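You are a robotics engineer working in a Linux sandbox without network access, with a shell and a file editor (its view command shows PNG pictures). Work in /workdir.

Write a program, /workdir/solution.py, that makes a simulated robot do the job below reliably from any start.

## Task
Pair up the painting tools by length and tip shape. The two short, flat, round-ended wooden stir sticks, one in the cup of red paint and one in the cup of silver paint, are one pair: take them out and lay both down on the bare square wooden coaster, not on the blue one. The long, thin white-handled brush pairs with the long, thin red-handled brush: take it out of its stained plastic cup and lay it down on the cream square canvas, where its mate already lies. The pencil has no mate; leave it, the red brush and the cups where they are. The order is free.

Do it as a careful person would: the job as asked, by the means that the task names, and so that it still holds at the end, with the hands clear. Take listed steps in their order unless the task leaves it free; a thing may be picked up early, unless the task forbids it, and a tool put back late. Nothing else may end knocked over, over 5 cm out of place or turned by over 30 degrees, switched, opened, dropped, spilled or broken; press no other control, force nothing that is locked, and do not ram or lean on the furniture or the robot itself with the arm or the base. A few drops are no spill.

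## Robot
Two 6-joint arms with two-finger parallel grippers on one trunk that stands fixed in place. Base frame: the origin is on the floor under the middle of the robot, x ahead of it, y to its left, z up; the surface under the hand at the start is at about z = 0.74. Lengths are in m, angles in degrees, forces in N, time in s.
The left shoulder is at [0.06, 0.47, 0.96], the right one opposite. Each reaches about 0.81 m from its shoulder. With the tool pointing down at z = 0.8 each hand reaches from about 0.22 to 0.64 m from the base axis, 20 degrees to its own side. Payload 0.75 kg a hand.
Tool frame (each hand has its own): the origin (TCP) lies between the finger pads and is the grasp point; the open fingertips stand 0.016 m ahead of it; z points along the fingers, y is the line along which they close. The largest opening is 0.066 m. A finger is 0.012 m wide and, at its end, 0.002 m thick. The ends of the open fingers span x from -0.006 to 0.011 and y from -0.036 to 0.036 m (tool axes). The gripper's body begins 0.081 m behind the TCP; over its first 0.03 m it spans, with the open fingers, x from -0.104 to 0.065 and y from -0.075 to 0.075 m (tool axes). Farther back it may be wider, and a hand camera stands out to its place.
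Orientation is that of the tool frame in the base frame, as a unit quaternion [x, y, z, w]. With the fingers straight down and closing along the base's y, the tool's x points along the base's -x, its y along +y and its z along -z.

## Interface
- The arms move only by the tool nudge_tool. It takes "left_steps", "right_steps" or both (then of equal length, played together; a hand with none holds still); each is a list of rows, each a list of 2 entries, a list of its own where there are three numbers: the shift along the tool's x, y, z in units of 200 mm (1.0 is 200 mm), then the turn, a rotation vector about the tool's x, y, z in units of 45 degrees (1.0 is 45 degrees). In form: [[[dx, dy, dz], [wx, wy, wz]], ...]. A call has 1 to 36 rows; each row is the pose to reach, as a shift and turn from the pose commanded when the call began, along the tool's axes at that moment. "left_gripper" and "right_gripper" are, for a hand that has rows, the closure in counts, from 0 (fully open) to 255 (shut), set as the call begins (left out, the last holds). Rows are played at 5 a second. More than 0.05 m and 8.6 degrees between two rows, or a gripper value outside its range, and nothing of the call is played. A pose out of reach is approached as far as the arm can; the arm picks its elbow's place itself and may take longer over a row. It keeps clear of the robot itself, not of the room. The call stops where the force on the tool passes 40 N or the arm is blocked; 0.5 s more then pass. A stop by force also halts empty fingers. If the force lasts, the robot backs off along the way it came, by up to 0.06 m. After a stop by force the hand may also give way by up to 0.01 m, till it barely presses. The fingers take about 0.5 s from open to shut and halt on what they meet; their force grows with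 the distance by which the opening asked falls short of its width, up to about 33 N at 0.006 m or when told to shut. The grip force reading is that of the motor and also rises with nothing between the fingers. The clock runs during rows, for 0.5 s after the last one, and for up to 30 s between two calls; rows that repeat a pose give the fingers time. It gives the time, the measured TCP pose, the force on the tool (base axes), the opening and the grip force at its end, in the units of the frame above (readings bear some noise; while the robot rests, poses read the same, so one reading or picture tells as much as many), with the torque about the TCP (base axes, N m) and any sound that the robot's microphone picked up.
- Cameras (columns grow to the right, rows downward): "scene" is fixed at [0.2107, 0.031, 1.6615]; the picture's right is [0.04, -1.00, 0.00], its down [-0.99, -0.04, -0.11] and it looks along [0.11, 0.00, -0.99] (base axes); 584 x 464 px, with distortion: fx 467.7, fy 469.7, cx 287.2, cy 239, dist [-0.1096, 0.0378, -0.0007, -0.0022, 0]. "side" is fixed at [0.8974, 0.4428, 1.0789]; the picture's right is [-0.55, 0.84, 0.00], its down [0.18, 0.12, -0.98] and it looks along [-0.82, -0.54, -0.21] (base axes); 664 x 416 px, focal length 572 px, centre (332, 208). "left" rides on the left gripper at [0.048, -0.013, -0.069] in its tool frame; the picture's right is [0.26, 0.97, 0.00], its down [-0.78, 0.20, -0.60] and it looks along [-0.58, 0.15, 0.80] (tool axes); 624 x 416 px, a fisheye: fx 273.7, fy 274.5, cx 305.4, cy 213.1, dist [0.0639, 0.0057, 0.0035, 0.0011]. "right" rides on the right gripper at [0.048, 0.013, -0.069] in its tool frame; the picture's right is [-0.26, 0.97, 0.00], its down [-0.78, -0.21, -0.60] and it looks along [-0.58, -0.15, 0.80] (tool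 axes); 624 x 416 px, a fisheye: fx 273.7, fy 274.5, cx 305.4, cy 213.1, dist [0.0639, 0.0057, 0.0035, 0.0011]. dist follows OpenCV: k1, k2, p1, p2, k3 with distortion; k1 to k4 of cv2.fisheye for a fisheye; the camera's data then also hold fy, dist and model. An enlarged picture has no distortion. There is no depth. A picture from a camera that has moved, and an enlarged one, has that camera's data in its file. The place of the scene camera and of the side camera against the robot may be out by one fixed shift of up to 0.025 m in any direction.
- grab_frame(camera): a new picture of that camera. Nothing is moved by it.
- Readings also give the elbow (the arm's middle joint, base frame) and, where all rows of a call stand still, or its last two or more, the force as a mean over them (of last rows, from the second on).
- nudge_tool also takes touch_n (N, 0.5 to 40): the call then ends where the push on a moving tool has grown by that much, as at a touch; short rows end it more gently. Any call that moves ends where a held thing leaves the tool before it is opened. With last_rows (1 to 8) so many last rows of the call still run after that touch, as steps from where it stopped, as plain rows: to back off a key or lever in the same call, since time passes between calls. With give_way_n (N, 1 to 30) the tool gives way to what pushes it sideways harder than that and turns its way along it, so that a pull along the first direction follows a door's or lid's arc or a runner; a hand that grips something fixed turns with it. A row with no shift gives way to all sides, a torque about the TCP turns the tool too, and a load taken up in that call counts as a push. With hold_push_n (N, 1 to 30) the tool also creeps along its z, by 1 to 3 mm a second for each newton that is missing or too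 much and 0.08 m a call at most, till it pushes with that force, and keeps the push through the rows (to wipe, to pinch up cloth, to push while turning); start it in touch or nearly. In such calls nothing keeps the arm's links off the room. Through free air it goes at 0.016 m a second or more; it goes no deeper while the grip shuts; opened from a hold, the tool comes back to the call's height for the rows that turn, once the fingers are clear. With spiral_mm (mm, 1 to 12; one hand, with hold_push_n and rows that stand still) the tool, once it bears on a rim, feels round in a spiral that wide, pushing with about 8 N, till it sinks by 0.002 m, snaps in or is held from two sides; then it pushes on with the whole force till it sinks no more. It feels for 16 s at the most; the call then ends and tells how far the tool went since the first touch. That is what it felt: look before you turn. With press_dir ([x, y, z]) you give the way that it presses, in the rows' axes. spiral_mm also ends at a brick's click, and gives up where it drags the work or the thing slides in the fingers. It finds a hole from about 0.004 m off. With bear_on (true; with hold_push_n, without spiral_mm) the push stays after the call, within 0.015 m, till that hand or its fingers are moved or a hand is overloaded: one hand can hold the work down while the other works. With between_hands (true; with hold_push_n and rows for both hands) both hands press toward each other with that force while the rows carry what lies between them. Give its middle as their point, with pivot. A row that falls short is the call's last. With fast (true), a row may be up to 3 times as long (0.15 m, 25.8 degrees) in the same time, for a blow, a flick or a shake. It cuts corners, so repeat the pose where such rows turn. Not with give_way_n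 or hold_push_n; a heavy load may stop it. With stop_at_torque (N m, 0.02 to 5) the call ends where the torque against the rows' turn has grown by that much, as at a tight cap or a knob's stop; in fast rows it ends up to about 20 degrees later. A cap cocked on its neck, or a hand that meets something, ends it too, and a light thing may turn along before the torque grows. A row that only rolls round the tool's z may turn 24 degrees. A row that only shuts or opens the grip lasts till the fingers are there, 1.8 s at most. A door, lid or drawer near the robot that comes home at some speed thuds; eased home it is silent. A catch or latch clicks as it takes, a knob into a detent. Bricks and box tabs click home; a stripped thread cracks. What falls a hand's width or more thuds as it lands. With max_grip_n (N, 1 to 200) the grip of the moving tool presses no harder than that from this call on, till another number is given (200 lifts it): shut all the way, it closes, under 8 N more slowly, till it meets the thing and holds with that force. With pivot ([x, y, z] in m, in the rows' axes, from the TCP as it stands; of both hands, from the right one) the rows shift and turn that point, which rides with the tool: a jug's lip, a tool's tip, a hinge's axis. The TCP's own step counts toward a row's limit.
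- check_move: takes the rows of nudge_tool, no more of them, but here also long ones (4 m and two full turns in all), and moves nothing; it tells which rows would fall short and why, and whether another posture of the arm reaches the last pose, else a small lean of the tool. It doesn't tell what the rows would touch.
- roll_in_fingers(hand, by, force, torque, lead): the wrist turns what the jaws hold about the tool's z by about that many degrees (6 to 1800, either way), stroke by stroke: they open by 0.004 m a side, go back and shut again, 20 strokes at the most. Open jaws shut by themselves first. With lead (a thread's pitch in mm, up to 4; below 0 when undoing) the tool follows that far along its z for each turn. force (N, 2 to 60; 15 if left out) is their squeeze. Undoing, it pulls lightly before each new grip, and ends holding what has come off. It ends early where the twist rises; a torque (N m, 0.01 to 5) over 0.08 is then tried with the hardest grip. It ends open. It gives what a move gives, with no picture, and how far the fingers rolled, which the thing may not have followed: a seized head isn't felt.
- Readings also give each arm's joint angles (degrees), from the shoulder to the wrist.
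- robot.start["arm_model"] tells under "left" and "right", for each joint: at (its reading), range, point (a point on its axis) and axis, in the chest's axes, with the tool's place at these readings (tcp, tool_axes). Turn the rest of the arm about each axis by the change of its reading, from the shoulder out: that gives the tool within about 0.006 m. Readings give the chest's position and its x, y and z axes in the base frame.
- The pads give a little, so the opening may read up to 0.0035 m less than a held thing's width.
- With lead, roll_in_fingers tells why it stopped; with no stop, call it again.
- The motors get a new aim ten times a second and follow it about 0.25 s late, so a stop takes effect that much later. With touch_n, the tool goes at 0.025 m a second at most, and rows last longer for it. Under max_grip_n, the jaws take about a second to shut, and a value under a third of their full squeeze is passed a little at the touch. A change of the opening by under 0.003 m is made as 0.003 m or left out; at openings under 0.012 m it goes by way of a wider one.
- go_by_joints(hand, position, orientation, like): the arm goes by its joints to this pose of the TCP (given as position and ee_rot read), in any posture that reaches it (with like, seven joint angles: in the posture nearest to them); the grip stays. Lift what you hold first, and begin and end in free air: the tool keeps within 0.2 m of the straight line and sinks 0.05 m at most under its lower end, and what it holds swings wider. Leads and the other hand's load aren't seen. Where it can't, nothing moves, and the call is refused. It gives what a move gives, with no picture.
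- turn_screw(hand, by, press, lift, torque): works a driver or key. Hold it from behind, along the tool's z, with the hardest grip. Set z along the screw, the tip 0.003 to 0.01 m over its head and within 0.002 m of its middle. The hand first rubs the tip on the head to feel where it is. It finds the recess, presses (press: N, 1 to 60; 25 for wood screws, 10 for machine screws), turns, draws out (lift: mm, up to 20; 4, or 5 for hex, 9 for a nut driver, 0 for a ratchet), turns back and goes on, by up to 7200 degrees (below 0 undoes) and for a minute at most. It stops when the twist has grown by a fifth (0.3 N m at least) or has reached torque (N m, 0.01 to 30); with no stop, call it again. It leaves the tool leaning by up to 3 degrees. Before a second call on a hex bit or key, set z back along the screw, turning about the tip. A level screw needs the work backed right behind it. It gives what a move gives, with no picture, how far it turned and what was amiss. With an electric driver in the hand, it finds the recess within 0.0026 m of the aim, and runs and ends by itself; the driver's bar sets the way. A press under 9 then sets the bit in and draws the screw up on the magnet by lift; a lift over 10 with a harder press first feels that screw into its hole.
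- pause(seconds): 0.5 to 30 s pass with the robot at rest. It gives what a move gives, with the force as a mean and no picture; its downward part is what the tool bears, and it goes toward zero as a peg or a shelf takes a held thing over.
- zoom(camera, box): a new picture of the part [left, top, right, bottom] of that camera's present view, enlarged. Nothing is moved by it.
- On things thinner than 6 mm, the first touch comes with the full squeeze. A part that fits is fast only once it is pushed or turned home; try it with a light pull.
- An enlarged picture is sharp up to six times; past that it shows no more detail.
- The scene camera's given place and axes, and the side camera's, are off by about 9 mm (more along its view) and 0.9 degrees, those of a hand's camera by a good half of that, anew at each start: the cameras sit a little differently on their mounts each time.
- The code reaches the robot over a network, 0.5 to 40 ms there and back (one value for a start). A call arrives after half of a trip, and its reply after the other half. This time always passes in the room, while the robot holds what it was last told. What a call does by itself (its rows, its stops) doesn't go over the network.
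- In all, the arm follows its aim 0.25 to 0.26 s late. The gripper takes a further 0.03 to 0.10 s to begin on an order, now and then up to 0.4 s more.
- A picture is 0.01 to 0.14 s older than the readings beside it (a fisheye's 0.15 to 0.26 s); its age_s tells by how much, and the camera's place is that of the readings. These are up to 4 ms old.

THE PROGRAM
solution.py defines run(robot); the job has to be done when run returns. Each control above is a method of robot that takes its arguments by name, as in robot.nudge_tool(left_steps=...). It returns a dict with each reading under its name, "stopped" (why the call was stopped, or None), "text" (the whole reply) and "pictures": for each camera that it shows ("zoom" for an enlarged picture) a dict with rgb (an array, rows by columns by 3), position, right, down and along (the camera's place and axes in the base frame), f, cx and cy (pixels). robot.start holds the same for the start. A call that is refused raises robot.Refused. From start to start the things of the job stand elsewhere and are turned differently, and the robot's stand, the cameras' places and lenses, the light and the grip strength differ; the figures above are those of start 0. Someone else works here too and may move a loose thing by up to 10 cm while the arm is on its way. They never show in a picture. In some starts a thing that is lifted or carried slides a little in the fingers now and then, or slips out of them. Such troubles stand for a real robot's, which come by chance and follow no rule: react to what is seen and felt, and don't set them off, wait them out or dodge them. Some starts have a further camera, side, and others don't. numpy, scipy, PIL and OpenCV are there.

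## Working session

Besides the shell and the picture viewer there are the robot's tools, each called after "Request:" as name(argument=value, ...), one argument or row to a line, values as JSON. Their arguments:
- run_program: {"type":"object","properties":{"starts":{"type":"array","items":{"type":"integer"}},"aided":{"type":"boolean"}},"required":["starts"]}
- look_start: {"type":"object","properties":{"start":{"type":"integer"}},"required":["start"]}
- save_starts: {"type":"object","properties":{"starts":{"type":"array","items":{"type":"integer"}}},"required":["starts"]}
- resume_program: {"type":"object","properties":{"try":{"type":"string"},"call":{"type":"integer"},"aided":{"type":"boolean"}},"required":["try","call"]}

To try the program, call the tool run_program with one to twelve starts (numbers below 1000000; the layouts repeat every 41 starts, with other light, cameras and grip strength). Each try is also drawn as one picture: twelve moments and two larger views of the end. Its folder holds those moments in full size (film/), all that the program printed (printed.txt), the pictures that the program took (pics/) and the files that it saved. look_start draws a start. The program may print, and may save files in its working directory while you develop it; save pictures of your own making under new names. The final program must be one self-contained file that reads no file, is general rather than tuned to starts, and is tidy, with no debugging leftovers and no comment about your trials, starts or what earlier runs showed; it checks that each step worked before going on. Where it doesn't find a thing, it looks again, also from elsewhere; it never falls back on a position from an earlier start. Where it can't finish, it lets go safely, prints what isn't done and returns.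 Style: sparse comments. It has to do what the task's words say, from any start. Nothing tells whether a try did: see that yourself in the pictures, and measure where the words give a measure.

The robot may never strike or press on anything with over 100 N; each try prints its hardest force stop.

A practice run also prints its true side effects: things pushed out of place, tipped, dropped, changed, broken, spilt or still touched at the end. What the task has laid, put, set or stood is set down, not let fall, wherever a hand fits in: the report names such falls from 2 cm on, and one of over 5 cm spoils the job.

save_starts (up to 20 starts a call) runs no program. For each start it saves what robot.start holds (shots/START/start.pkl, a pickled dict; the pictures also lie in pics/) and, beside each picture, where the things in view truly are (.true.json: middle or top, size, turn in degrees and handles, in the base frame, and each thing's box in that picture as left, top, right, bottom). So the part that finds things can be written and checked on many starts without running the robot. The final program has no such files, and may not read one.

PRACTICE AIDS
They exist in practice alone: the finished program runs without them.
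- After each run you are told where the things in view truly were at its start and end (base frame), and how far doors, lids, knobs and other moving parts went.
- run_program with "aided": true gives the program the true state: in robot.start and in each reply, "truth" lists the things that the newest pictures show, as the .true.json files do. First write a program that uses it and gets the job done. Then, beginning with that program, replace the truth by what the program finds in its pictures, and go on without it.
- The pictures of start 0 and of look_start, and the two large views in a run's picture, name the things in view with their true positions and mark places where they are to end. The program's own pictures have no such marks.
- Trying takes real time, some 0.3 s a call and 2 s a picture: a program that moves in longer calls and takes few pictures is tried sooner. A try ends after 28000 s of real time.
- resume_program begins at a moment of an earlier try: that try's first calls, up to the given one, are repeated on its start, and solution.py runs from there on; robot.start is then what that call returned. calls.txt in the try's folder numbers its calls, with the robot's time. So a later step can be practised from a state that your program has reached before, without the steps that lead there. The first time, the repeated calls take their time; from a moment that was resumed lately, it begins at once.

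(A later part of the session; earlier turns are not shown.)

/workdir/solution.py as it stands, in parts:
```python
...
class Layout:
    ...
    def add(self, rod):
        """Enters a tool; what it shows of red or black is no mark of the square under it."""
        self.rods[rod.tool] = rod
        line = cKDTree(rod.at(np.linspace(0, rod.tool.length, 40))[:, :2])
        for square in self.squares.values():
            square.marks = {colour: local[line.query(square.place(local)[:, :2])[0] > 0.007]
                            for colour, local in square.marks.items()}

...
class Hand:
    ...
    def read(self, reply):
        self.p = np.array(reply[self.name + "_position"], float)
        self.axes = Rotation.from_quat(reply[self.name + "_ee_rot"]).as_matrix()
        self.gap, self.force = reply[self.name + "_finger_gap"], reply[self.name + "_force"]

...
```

```bash
cd /workdir && sed -n 1100,1680p solution.py
```

```text
    @lru_cache(maxsize=512)
    def lowered(self, dip):
        """The hand's pose with the fingertips and the tool's far end at z = 0 and its middle over the origin."""
        slope, lever = 0.0, max(self.tool.length - self.station, 0.06)
        for _ in range(3):
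            rod = Rod.through(self.tool, np.zeros(3), 0.0, slope + dip)
            p, axes = self.hand_for(rod, cant=self.cant * self.by_faces)
            lift = -(p + FINGER_ENDS @ axes.T)[:, 2].min()
            slope = np.degrees(np.clip((rod.at(self.station)[2] + lift - self.tool.half_thick) / lever, 0, 0.3))
        return p + UP * lift, axes

    def laying(self, spot, azimuth, dip):
        (p, axes), spin = self.lowered(dip), turn(UP * np.radians(azimuth))
        return spot + spin @ p, spin @ axes


def strain(reach, terrain, poses):
    """How awkward these poses are for an arm; inf if one is out of reach or touches something."""
    margin, points = np.inf, []
    for p, axes in poses:
        angles, elbow, wrist = reach.solve(p, axes)
        margin = min(margin, reach.margin(angles, wrist))
        if margin < 1:
            return np.inf
        points += [p + HAND_BODY @ axes.T, wrist + np.linspace(0, 0.8, 7)[:, None] * (elbow - wrist) - UP * 0.045]
    points = np.vstack(points)
    room = terrain.low.room(points)
    if room < 0.004:
        return np.inf
    return (3 * ramp(margin, 26, 2) ** 2 + 8 * ramp(margin, 9, 1) ** 2 + 4 * ramp(room, 0.045, 0) ** 2
            + 0.6 * ramp(terrain.tall.room(points), 0.0, -0.02))


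def way_out(rod):
    """The shift that takes a tool out of its cup, or off what it lies on."""
    if not rod.standing:
        return UP * 0.03
    direction = UP * 1.3 - rod.axes[:, 0]
    return direction * (rod.rim[2] + 0.024 - rod.at(rod.tool.length)[2]) / direction[2]


def holds(rod, tried):
    """The holds that suit a tool, as lists of (cost, hold) that differ only in how the fingers come down.

    Holds like those that were tried on it as it lay cost more. The fingers may truly lean to one side
    and pass over a flat stick, so each new try at it cants them another way.
    """
    tool = rod.tool
    if rod.standing:
        angles, cants = (range(30, 76, 4), (0,)) if tool.flat else (range(30, 96, 4), (0, 15, -15, 30, -30))
        return [[(((angle - 60) / 25) ** 2 + (cant / 20) ** 2 + 2.0 * (sign < 0),
                  Hold(tool, tool.grip, sign * angle, 0.004, cant=cant)) for cant in cants]
                for angle in angles for sign in (1, -1)]
    if tool.flat:
        cant = (0.0, 4.0, -4.0)[len(tried) % 3]
        ways = [((skew / 10) ** 2, (skew, cant, NARROW)) for skew in (0, 12, -12)] + [(1.5, (0, cant, LOOSE))]
    else:
        ways = [((skew / 18) ** 2, (skew, 0, NARROW)) for skew in (0, 15, -15, 30, -30, 45, -45)]
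        ways += [(1.0 + (cant / 16) ** 2, (0, cant, LOOSE)) for cant in (0, 13, -13, 25, -25)]
    stations = zip(np.array([0.12, 0.22, 0.35, 0.5, 0.68, 0.85]) * tool.length, (1.5, 0.6, 0.15, 0.0, 1.5, 3.0))
    return [[(cost + extra + (lean / 22) ** 2 + 0.3 * (sign < 0)
              + sum(cost + (hold.station == station) * (1 + (hold.angle == sign * (90 - lean))) for hold in tried),
              Hold(tool, station, sign * (90 - lean), FINGER_TIP - tool.half_thick, *way)) for extra, way in ways]
            for station, cost in stations for lean in (0, 12, 24, 34, 42, -12, -24, -34, -42) for sign in (1, -1)]


def effort(hand, terrain, rod, hold):
    p, axes = hold.taking(rod)
    cost = strain(hand.reach, terrain, [(p, axes), (p - axes[:, 2] * STAND_OFF, axes), (p + way_out(rod), axes)])
    if rod.standing or np.isinf(cost):
        return cost
    fingers = np.vstack([p + FINGERS[hold.gap] @ axes.T - axes[:, 2] * back for back in (0.0, 0.015)])
    fingers[:, 2] += rod.at(hold.station)[2] - rod.tool.half_thick - fingers[:, 2].min()
    swept = min(terrain.low.room(hold.rod_in(p, axes).spine()) - terrain.low.room(rod.spine()), 0.0)
    return (cost + 40 * np.sqrt(ramp(terrain.close.over(fingers), -0.001, -0.012).mean())
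            + 10 * ramp(terrain.low.over(fingers), 0.0, -0.02).mean() + 4 * ramp(swept, 0.0, -0.02))


def grips(hands, terrain, rod, tried=()):
    """The ways to take a tool, easiest first, as (cost, hand, hold)."""
    options = [min(((cost + effort(hand, terrain, rod, hold), hand, hold) for cost, hold in alike), key=itemgetter(0))
               for alike in holds(rod, tried) for hand in hands]
    return sorted((option for option in options if np.isfinite(option[0])), key=itemgetter(0))[:50]


def lanes(tool, square, company, first_of_two):
    """The places for a tool on a square, best first, as (cost, spot, azimuth)."""
    half, azimuths = square.surface.side / 2, bearing(square.axes[:, 0]) + np.arange(5, 360, 10)
    offsets = np.array([-0.5, 0.5]) * tool.spacing if first_of_two else np.linspace(-0.68, 0.68, 25) * half
    if len(company) > 2:
        azimuths = bearing(main_axis(company)) + np.arange(0, 360, 10)
    needed = tool.spacing * np.linspace(1.2, 0.6, 17).clip(max=1.0)[:, None]
    places = []
    for azimuth in azimuths:
        askew = 0.6 * np.sin(np.radians(azimuth - azimuths[0])) ** 2 * (len(company) > 2)
        for offset in offsets:
            spot = square.centre + heading(azimuth + 90) * offset
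            spine = Rod.through(tool, spot, azimuth, 0.0).spine()
            gap = (np.linalg.norm(spine[:, None, :2] - company[:, :2], axis=2) / needed).min(initial=1.0)
            places.append((askew + 1.5 * (offset / half) ** 2 + 6 * ramp(abs(offset) / half, 0.35, 0.7) ** 2
                           + 2 * (1 - square.covers(spine).mean()) + 9 * ramp(gap, 1.0, 0.3) ** 1.5, spot, azimuth))
    return sorted(places, key=itemgetter(0))


Plan = namedtuple("Plan", "cost hand hold spot azimuth dip")


def best_plan(terrain, options, places, afterwards=lambda spot, azimuth: 0.0):
    """Pairs a grip with a place. A dip lands the tool's far end first; a negative one gains reach."""
    best = Plan(np.inf, *[None] * 5)
    for place_cost, spot, azimuth in places:
        later = None
        for grip_cost, hand, hold in options:
            for dip, dip_cost in ((0.0, 0.0), (-5.0, 1.2), (8.0, 1.3), (16.0, 2.7), (-10.0, 3.0)):
                cost = place_cost + grip_cost + dip_cost
                if cost + (later or 0.0) >= best.cost:
                    break
                p, axes = hold.laying(spot, azimuth, dip)
                cost += strain(hand.reach, terrain, [(p, axes), (p + UP * HOVER, axes)])
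                if cost < best.cost:
                    later = afterwards(spot, azimuth) if later is None else later
                    if cost + later < best.cost:
                        best = Plan(cost + later, hand, hold, spot, azimuth, dip)
    return best if best.hand else None


class Interrupted(Exception):
    pass


class Hand:
    def __init__(self, robot, name):
        start = robot.start
        self.robot, self.name, self.side = robot, name, 1 if name == "left" else -1
        self.reach = Reach(start["arm_model"][name], np.array(start["chest position"]))
        self.read(start)
        self.aim = (self.p, self.axes)
        self.hold, self.parked = None, False
        self.camera = HandCamera(robot, self)

    def read(self, reply):
        self.p = np.array(reply[self.name + "_position"], float)
        self.axes = Rotation.from_quat(reply[self.name + "_ee_rot"]).as_matrix()
        self.gap, self.force = reply[self.name + "_finger_gap"], reply[self.name + "_force"]

    def play(self, poses, gap=None, **options):
        self.parked = False
        if gap is not None:
            options[self.name + "_gripper"] = int(round(255 * (1 - gap / OPEN)))
        poses = [self.reach.ease(*pose) for pose in poses]
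        for first in range(0, len(poses), 36):
            part, (p0, axes0) = poses[first:first + 36], self.aim
            rows = [[(axes0.T @ (p - p0) / 0.2).tolist(), (turn_vector(axes0.T @ axes) / (np.pi / 4)).tolist()]
                    for p, axes in part]
            try:
                reply = self.robot.nudge_tool(**{self.name + "_steps": rows}, **options)
            except self.robot.Refused as why:
                raise Interrupted(why) from None
            self.read(reply)
            self.aim, trouble = part[-1], reply["stopped"]
            twist = turn_vector(self.axes.T @ self.aim[1])
            if np.linalg.norm(self.aim[0] - self.p) > 0.045 or np.linalg.norm(twist) > 0.2:
                trouble = trouble or "the arm fell short"
            if trouble and ("left the tool" in trouble or (self.hold and not self.hold.by_faces and self.gap < 0.002)):
                self.hold, trouble = None, "it slipped out of the fingers"
            if trouble:
                self.aim = (self.p, self.axes)
                raise Interrupted(trouble)

    def route(self, waypoints, step, start=None):
        poses = [start or self.aim]
        for p, axes in waypoints:
            poses += self.reach.path(*poses[-1], p, axes, step)
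        return poses[1:] + poses[-1:]

    def go(self, *waypoints, step=0.03, **options):
        self.play(self.route(waypoints, step), **options)

    def fingers(self, gap, rows=3, **options):
        self.play([self.aim] * rows, gap=gap, **options)

    def offset(self, p, axes):
        """The pose to command so that the trailing arm comes to rest at this one."""
        lag = self.aim[0] - self.p
        return p + unit(lag) * min(np.linalg.norm(lag), 0.03), axes @ self.axes.T @ self.aim[1]

    def held_up(self):
        return self.p[2] - self.aim[0][2] > 0.016

    def settle(self, p, axes, within):
        for _ in range(2):
            self.go(self.offset(p, axes), step=0.015)
            if np.linalg.norm(self.p - p) < within or self.held_up():
                break

    def beside(self, p):
        """How far the fingers are from being round p, with 0 where that is near enough."""
        error = self.axes.T @ (p - self.p)
        return self.axes @ (error * (np.abs(error) > (0.006, 0.0012, 0.005)) * (0.7, 1.0, 0.7))

    def rise(self, shift, step=0.012):
        """Friction holds the arm back when it starts upward, so it is asked again for what it lacks."""
        goal = self.p + shift
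        self.go((self.aim[0] + shift, self.aim[1]), step=step)
        if goal[2] - self.p[2] > 0.005:
            self.go((self.aim[0] + UP * (goal[2] - self.p[2]), self.aim[1]), step=step)

    def sink(self, p, axes, firmness=1.0):
        """Goes down past p in short steps, until the arm trails and pushes more than it does in free air."""
        target, axes = self.offset(p, axes)
        target[2] = min(target[2], p[2] - 0.004)
        loads = []
        for height in np.arange(0.007, -0.03, -0.004):
            self.go((target + UP * height, axes), step=0.005)
            loads.append((self.p[2] - self.aim[0][2]) / 0.003 + self.force[2] / 5)
            only_friction = self.p[2] - p[2] > 0.012 and self.force[2] < 9
            if (loads[-1] - min(loads) > firmness or self.held_up()) and not only_friction:
                return
        raise Interrupted("the fingers feel nothing under them")

    def options(self):
        return [(0.0, self, hold) for hold in self.hold.ways_down()]

    def let_go(self):
        """Takes the push off the surface, opens and lifts clear."""
        self.hold = None
        self.go((self.p + UP * 0.008, self.axes))
        self.fingers(LOOSE)
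        self.rise(UP * 0.05, step=0.015)

    def back_off(self):
        try:
            if not self.hold:
                self.fingers(max(self.gap, LOOSE))
            self.rise(UP * 0.03)
        except Interrupted as why:
            print(f"{self.name} hand: {why}")

    def travel(self, p, axes, height=0.94, **options):
        p0, axes0 = self.aim
        self.go(self.reach.ease(np.r_[p0[:2], max(p0[2], height)], axes0), (np.r_[p[:2], max(p[2], height)], axes),
                (p, axes), step=0.04, **options)

    def park(self):
        """Out of the fixed camera's view of the table; low if there is something to drop."""
        for _ in range(3):
            if self.parked:
                return
            try:
                if self.hold:
                    azimuth = 90 - 90 * np.sign(self.hold.angle)
                    self.travel(*self.hold.laying(np.array([0.33, 0.5 * self.side, 0.86]), azimuth, 0.0))
                else:
                    self.travel(np.array([0.27, 0.58 * self.side, 1.05]), tool_axes(0, 0), 0.97, gap=OPEN)
                    if np.linalg.norm(self.p - self.aim[0]) > 0.015:
                        self.aim = (self.p, self.axes)
                self.parked = True
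            except Interrupted as why:
                print(f"{self.name} hand: {why}")
                self.back_off()


class Job:
    def __init__(self, robot):
        self.hands = [Hand(robot, name) for name in ("right", "left")]
        self.scene = Camera(robot, "scene")
        self.layout, self.first_picture = Layout(), None
        self.shifts, self.cups = [], {}
        self.tries, self.pinches = dict.fromkeys(TOOLS, 0), {tool: [] for tool in TOOLS}
        self.handled, self.unlaid, self.rolled = set(), set(), set()

    def viewpoints(self):
        """The fixed camera, then the free hands' cameras from above the table."""
        for hand in self.hands:
            hand.park()
        yield self.scene
        yield self.scene
        for x, y, tilt in ((0.46, 0.1, 12), (0.3, 0.22, -10), (0.42, 0.03, -6), (0.3, 0.05, -18), (0.46, 0.28, 8)):
            for hand in self.hands:
                if hand.hold:
                    continue
                try:
                    hand.travel(np.array([x, y * hand.side, 0.99]), tool_axes(-15 * hand.side, tilt))
                except Interrupted as why:
                    print(f"{hand.name} hand: {why}")
                hand.camera.calibrate()
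                yield hand.camera
                hand.park()

    def find_tool(self, camera, frame, tool, cups, close_ups, layout):
        """A tool that was seen in its cup stands in no other, and can lie only where the picture has changed."""
        squares, rods = {**self.layout.squares, **layout.squares}, {**self.layout.rods, **layout.rods}
        if tool in self.cups:
            cups = [cup for cup in cups if np.linalg.norm((cup[1] - self.cups[tool])[:2]) < 0.14]
            if camera is self.scene:
                frame.changed = ramp(np.abs(frame.image - self.first_picture).max(-1), 0.04, 0.12)

        def credible(rod):
            """It is no part of another kind of tool, and only a camera that sees its square says if it is on it."""
            if any(rod.runs_along(other) for other in rods.values() if other.tool.flat != tool.flat):
                return False
            return tool.goal in close_ups or tool.goal not in squares or not squares[tool.goal].covers(rod.middle, 0.02)

        laid = ()
        if tool in self.handled and tool.goal in close_ups:
            laid = seek_laid(*close_ups[tool.goal], tool, tool.rolls if tool in self.rolled else (0.0,))
        lying = (found for found in seek_lying(camera, frame, tool, squares.values()) if credible(found[1]))
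        return likeliest(chain(laid, seek_standing(camera, cups, tool), lying))

    def look(self, camera, layout, wanted):
        """Adds to the layout what this camera shows of the things that it lacks."""
        frame, close_ups, before = camera.frame(), {}, {*layout.squares, *layout.rods}
        cups = find_cups(frame)
        for surface in (COASTER, CANVAS):
            if surface not in layout.squares or any(t.goal is surface and t not in layout.rods for t in wanted):
                square, edges = find_square(camera, frame, surface)
                if square:
                    mapped = layout.squares.setdefault(surface, square)
                    edges.view.origin = edges.view.origin + mapped.centre - square.centre
                    close_ups[surface] = mapped, edges
        if self.first_picture is None:
            self.first_picture = frame.image
        if not len(layout.busy):
            layout.busy, layout.bulky = find_clutter(frame)
            layout.cups = [place for value, place, _ in cups if value > 0.45 and not any(
                square.covers(frame.view.at_height(place, square.centre[2])) for square in layout.squares.values())]
        for tool in wanted:
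            rod = layout.rods.get(tool) or self.find_tool(camera, frame, tool, cups, close_ups, layout)
            if rod:
                layout.add(rod)
                if rod.standing:
                    self.cups[tool] = rod.rim
        if camera is not self.scene:
            layout.by_hand |= {*layout.squares, *layout.rods} - before

    def survey(self):
        layout = Layout()
        for camera in self.viewpoints():
            held = [hand.hold.tool for hand in self.hands if hand.hold]
            wanted = [tool for tool in TOOLS if tool not in held]
            self.look(camera, layout, wanted)
            if all(tool.goal in layout.squares for tool in held) and (held or all(map(layout.knows, wanted))):
                break
        layout.cups += self.cups.values()
        layout.recall(self.layout)
        self.layout = layout
        for hand in self.hands:
            hand.park()

    def register(self, thing, mapped, measured):
        """Moves the map, and the fixed camera with it, toward where a hand has found a thing."""
        if thing in self.layout.by_hand:
            return
        self.shifts.append(np.clip(self.scene.shift + (measured - mapped) * [1, 1, 0], -0.07, 0.07))
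        usual = np.median(self.shifts, 0)
        by = usual + np.clip(self.shifts[-1] - usual, -0.015, 0.015) - self.scene.shift
        self.scene.shift = self.scene.shift + by
        self.cups = {tool: rim + by for tool, rim in self.cups.items()}
        self.layout.shift(by)

    def plan(self, tool, options):
        layout = self.layout
        terrain, square = Terrain(layout, tool), layout.squares[tool.goal]
        company = layout.company(tool)
        mates = [other for other in TOOLS if other is not tool and other.goal is tool.goal and not layout.done(other)]
        if not mates or len(company):
            return best_plan(terrain, options, lanes(tool, square, company, False))
        mate = mates[0]
        mate_terrain = Terrain(layout, mate)
        mate_options = grips(self.hands, mate_terrain, layout.rods[mate]) if mate in layout.rods else []

        def afterwards(spot, azimuth):
            opposite = [(0.0, 2 * square.centre - spot, azimuth + flip) for flip in (0, 180)]
            plan = best_plan(mate_terrain, mate_options, opposite)
            return min(plan.cost, 12.0) if plan else 12.0

        return best_plan(terrain, options, lanes(tool, square, company, True), afterwards)

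    def sight(self, hand, rod, spread, angle, likeness=0.0):
        edges = hand.camera.close_up(rod.extent(), 2 * spread[0])
        seen, support = locate_rod(edges, rod, spread, angle)
        if support < 0.5 or seen.likeness(edges) < likeness:
            return None
        return seen if seen.standing else Rod.between(seen.tool, seen.tip, seen.at(seen.tool.length))

    def centre(self, hand, hold, rod):
        """Brings the fingers closely round a standing tool: a stick that one finger pushes along the rim rolls."""
        for _ in range(4):
            hand.fingers(0.042, rows=4)
            rod = self.sight(hand, rod, [0.004] * 3, 1.5) or rod
            p = hold.taking(rod)[0]
            if not hand.beside(p).any():
                break
            for _ in range(4):
                hand.go((hand.aim[0] + hand.beside(p), hand.aim[1]))
                if not hand.beside(p).any():
                    break
        return rod

    def fetch(self, hand, hold):
        """Closes in on a tool, looking again at each stage, then grips it and lifts it clear."""
        tool = hold.tool
        mapped = self.layout.rods[tool]
        p, axes = hold.taking(mapped)
        hand.travel(p - axes[:, 2] * STAND_OFF, axes, gap=OPEN)
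        hand.camera.calibrate()
        doubt = min(0.014 + 0.008 * self.tries[tool] + 0.006 * (not self.shifts), 0.038)
        likeness = 0.1 if tool.flat and not mapped.standing else 0.0
        rod = self.sight(hand, mapped, [doubt, doubt, 0.008], 4.0, likeness)
        if not rod and not mapped.standing:
            rod = self.sight(hand, mapped, [0.02, 0.02, 0.02], (11.0, 11.0, 5.0), likeness)
        if not rod:
            raise Interrupted("it is not where it was seen")
        if rod.standing:
            self.register(tool, mapped.rim, rod.rim)
        else:
            self.pinches[tool].append(hold)
        p, axes = hold.taking(rod)
        hand.settle(p - axes[:, 2] * (0.043 if rod.standing else 0.06), axes, 0.01)
        rod = self.sight(hand, rod, [0.007] * 3, 1.5)
        if not rod:
            raise Interrupted("it is not where it was seen")
        if not rod.standing:
            hand.fingers(hold.gap + 0.0003 * abs(hold.skew))
        p, axes = hold.taking(rod)
        hand.settle(p - axes[:, 2] * (0.0 if rod.standing else 0.018), axes, 0.007)
        if hand.held_up():
            raise Interrupted("something is in the fingers' way")
        if rod.standing:
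            rod = self.centre(hand, hold, rod)
        else:
            rod = self.sight(hand, rod, [0.004] * 3, 1.5) or rod
            hand.sink(hold.taking(rod)[0], axes, 1.3)
        self.handled.add(tool)
        hand.fingers(0.0, rows=7, max_grip_n=15 if rod.standing else 22)
        # The opening can't tell a stick that has rolled and is held by its faces from none; the next survey does.
        by_faces = hand.gap <= 0.003 and tool.flat and rod.standing
        if by_faces:
            self.rolled.add(tool)
        elif not 0.003 < hand.gap < 0.013:
            raise Interrupted("the fingers missed it")
        hand.hold = Hold.of(rod, hand.p, hand.axes, by_faces)
        del self.layout.rods[tool]
        self.unlaid.add(tool)
        hand.rise(way_out(rod))

    def carry(self, plan):
        """Takes the held tool to just over its place, never higher than what is still ahead calls for.

        The arm hangs below its aim wherever the shoulder has to lift.
        """
        hand, hold, terrain = plan.hand, plan.hold, Terrain(self.layout, plan.hold.tool)
        p, axes = hold.laying(plan.spot, plan.azimuth, plan.dip)
        hover = p + UP * (HOVER + 0.0012 * max(plan.dip, 0.0))
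        poses = [(hand.p, hand.axes)] + hand.reach.path(hand.p, hand.axes, hover, axes, 0.015)
        droop = UP * 0.1 * np.abs(np.linspace(0, hold.tool.length, 17) - hold.station)[:, None]
        lowest = []
        for q, a in poses:
            underside = np.vstack([hold.rod_in(q, a).spine() - droop, q + FINGER_ENDS @ a.T])
            lowest.append(q[2] + 0.02 - min(terrain.low.room(underside), terrain.tall.room(q + HAND_BODY @ a.T)))
        heights = [max(hand.p[2] - 0.015 * k, hover[2], *lowest[max(k - 1, 0):]) for k in range(len(poses))]
        if heights[0] > hand.p[2] + 0.005:
            hand.rise(UP * (heights[0] - hand.p[2]), step=0.02)
        poses = [(np.r_[q[:2], z], a) for (q, a), z in zip(poses, heights)]
        sags = np.diff([hand.reach.solve(*pose)[0][0] for pose in poses]) < 0
        hand.go(*[(q + UP * SAG * sag, a) for (q, a), sag in zip(poses[1:], sags)], (hover, axes), step=0.025)

    def set_down(self, plan, level=np.eye(3)):
        hand = plan.hand
        p, axes = plan.hold.laying(plan.spot, plan.azimuth, plan.dip)
        axes = level.T @ axes
        hand.settle(p + UP * 0.02, axes, 0.005)
        self.unlaid.discard(hand.hold.tool)
        hand.sink(p, axes)
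        self.layout.add(Rod.through(hand.hold.tool, plan.spot + UP * hand.hold.tool.half_thick, plan.azimuth, 0.0))
        hand.let_go()

    def deliver(self, hand):
        """Lays the held tool in its place. Looks the table over again if that place is not where it was."""
        tool, confirmed = hand.hold.tool, False
        for _ in range(4):
            plan = hand.hold and self.plan(tool, hand.options())
            if not plan:
                return
            self.carry(plan)
            mapped = self.layout.squares[tool.goal]
            square, level = (refind_coaster if tool.goal is COASTER else refind_canvas)(hand.camera, mapped)
            turned = wrap(bearing(square.axes[:, 0]) - bearing(mapped.axes[:, 0])) if square else np.inf
            if abs(turned) < 15 and np.linalg.norm(square.centre - mapped.centre) < (0.06 if confirmed else 0.035):
                self.register(tool.goal, mapped.centre, square.centre)
                spot = square.place(mapped.local(plan.spot))
                return self.set_down(plan._replace(spot=spot, azimuth=plan.azimuth + turned), level)
            if confirmed:
                return self.set_down(plan)
            self.survey()
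            confirmed = np.linalg.norm(self.layout.squares[tool.goal].centre - mapped.centre) < 0.008

    def put_aside(self, hand):
        """Lays the held tool on a clear part of the table, where both hands may reach it."""
        tool, layout = hand.hold.tool, self.layout
        tops = [square.spread(1.0, 30) for square in layout.squares.values()]
        taken = cKDTree(np.vstack([layout.busy] + tops)[:, :2])
        places = []
        for spot in lattice(np.arange(0.3, 0.6, 0.03), np.arange(-0.45, 0.46, 0.03), (TABLE,)):
            for azimuth in range(0, 360, 30):
                gap = taken.query(Rod.through(tool, spot, azimuth, 0.0).spine()[:, :2])[0].min()
                places.append((4 * np.linalg.norm(spot[:2] - [0.4, 0.0]) + 9 * ramp(gap, 0.03, 0.0), spot, azimuth))
        plan = best_plan(Terrain(layout, tool), hand.options(), sorted(places, key=itemgetter(0)))
        if plan:
            self.carry(plan)
            self.set_down(plan)

    def abandon(self, hand):
        """The last resort: the held tool goes straight down onto whatever is under it."""
        rod = hand.hold.rod_in(hand.p, hand.axes)
        pose = hand.hold.laying(np.r_[rod.middle[:2], TABLE], bearing(rod.axes[:, 0]), 0.0)
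        with contextlib.suppress(Interrupted):
            hand.go(pose, step=0.005, touch_n=15)
        hand.let_go()

    def move(self, hand, hold):
        self.tries[hold.tool] += 1
        for step in [partial(self.fetch, hold=hold)] + [self.deliver] * 3 + [self.put_aside] * 3 + [self.abandon]:
            try:
                step(hand)
            except Interrupted as why:
                print(f"{hold.tool.name}: {why}")
                hand.back_off()
            if not hand.hold:
                break

    def wanting(self, tool):
        """A tool that only fell into its place is laid there afresh."""
        if self.layout.done(tool):
            return tool in self.unlaid and len(self.pinches[tool]) < 3 and self.tries[tool] < 9
        return self.layout.knows(tool) and self.tries[tool] < 9

    def next_grip(self):
        """If no grip suits the tool's place as well, it is taken anyhow, to be put aside and taken anew."""
        for tool in filter(self.wanting, TOOLS):
            options = grips(self.hands, Terrain(self.layout, tool), self.layout.rods[tool], self.pinches[tool])
            plan = self.plan(tool, options)
            if plan:
                return plan.hand, plan.hold
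            if options and not self.layout.done(tool):
                return options[0][1:]
        return None

    def work(self):
        while True:
            self.survey()
            grip = self.next_grip()
            if not grip:
                break
            self.move(*grip)

    def give_up(self):
        for hand in self.hands:
            with contextlib.suppress(Interrupted):
                if hand.hold:
                    self.abandon(hand)
            hand.park()

    def report(self):
        for tool in TOOLS:
            if not self.layout.done(tool) or tool in self.layout.unseen:
                print(f"Not done: the {tool.name} is not seen lying on the {tool.goal.name}.")


def run(robot):
    job = Job(robot)
    try:
        job.work()
    except Exception as error:
        print(f"Stopped early: {error!r}")
        job.give_up()
    job.report()
```

```bash
cd /workdir && python3 - <<'E'
import ast,re,collections
src=open('solution.py').read()
t=ast.parse(src)
words=collections.Counter(re.findall(r'[A-Za-z_]\w*',src))
defs=set()
for n in ast.walk(t):
    if isinstance(n,(ast.FunctionDef,ast.ClassDef)): defs.add(n.name)
    elif isinstance(n,ast.Name) and isinstance(n.ctx,ast.Store): defs.add(n.id)
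    elif isinstance(n,ast.Attribute) and isinstance(n.ctx,ast.Store): defs.add(n.attr)
    elif isinstance(n,ast.alias): defs.add(n.asname or n.name)
    elif isinstance(n,ast.arg): defs.add(n.arg)
print([d for d in defs if words[d]<2])
# unused locals
for f in ast.walk(t):
    if isinstance(f,ast.FunctionDef):
        st={n.id for n in ast.walk(f) if isinstance(n,ast.Name) and isinstance(n.ctx,ast.Store)}
        ld={n.id for n in ast.walk(f) if isinstance(n,ast.Name) and isinstance(n.ctx,ast.Load)}
        args={a.arg for a in f.args.args}
        u=(st|args)-ld-{'_','self'}
        if u: print(f.name,u)
E
grep -nE 'LOG|KEEP|TRUTH|SURVEY|open\(|pickle|truth' solution.py; mkdir -p dev/old/bak8 && cp dev/{geom,fit,find,plan,job}.py dev/old/bak8/ && cp solution.py dev/old/bak8/solution_final.py
```

```text
[]
scan {'score'}
hidden {'view'}
```

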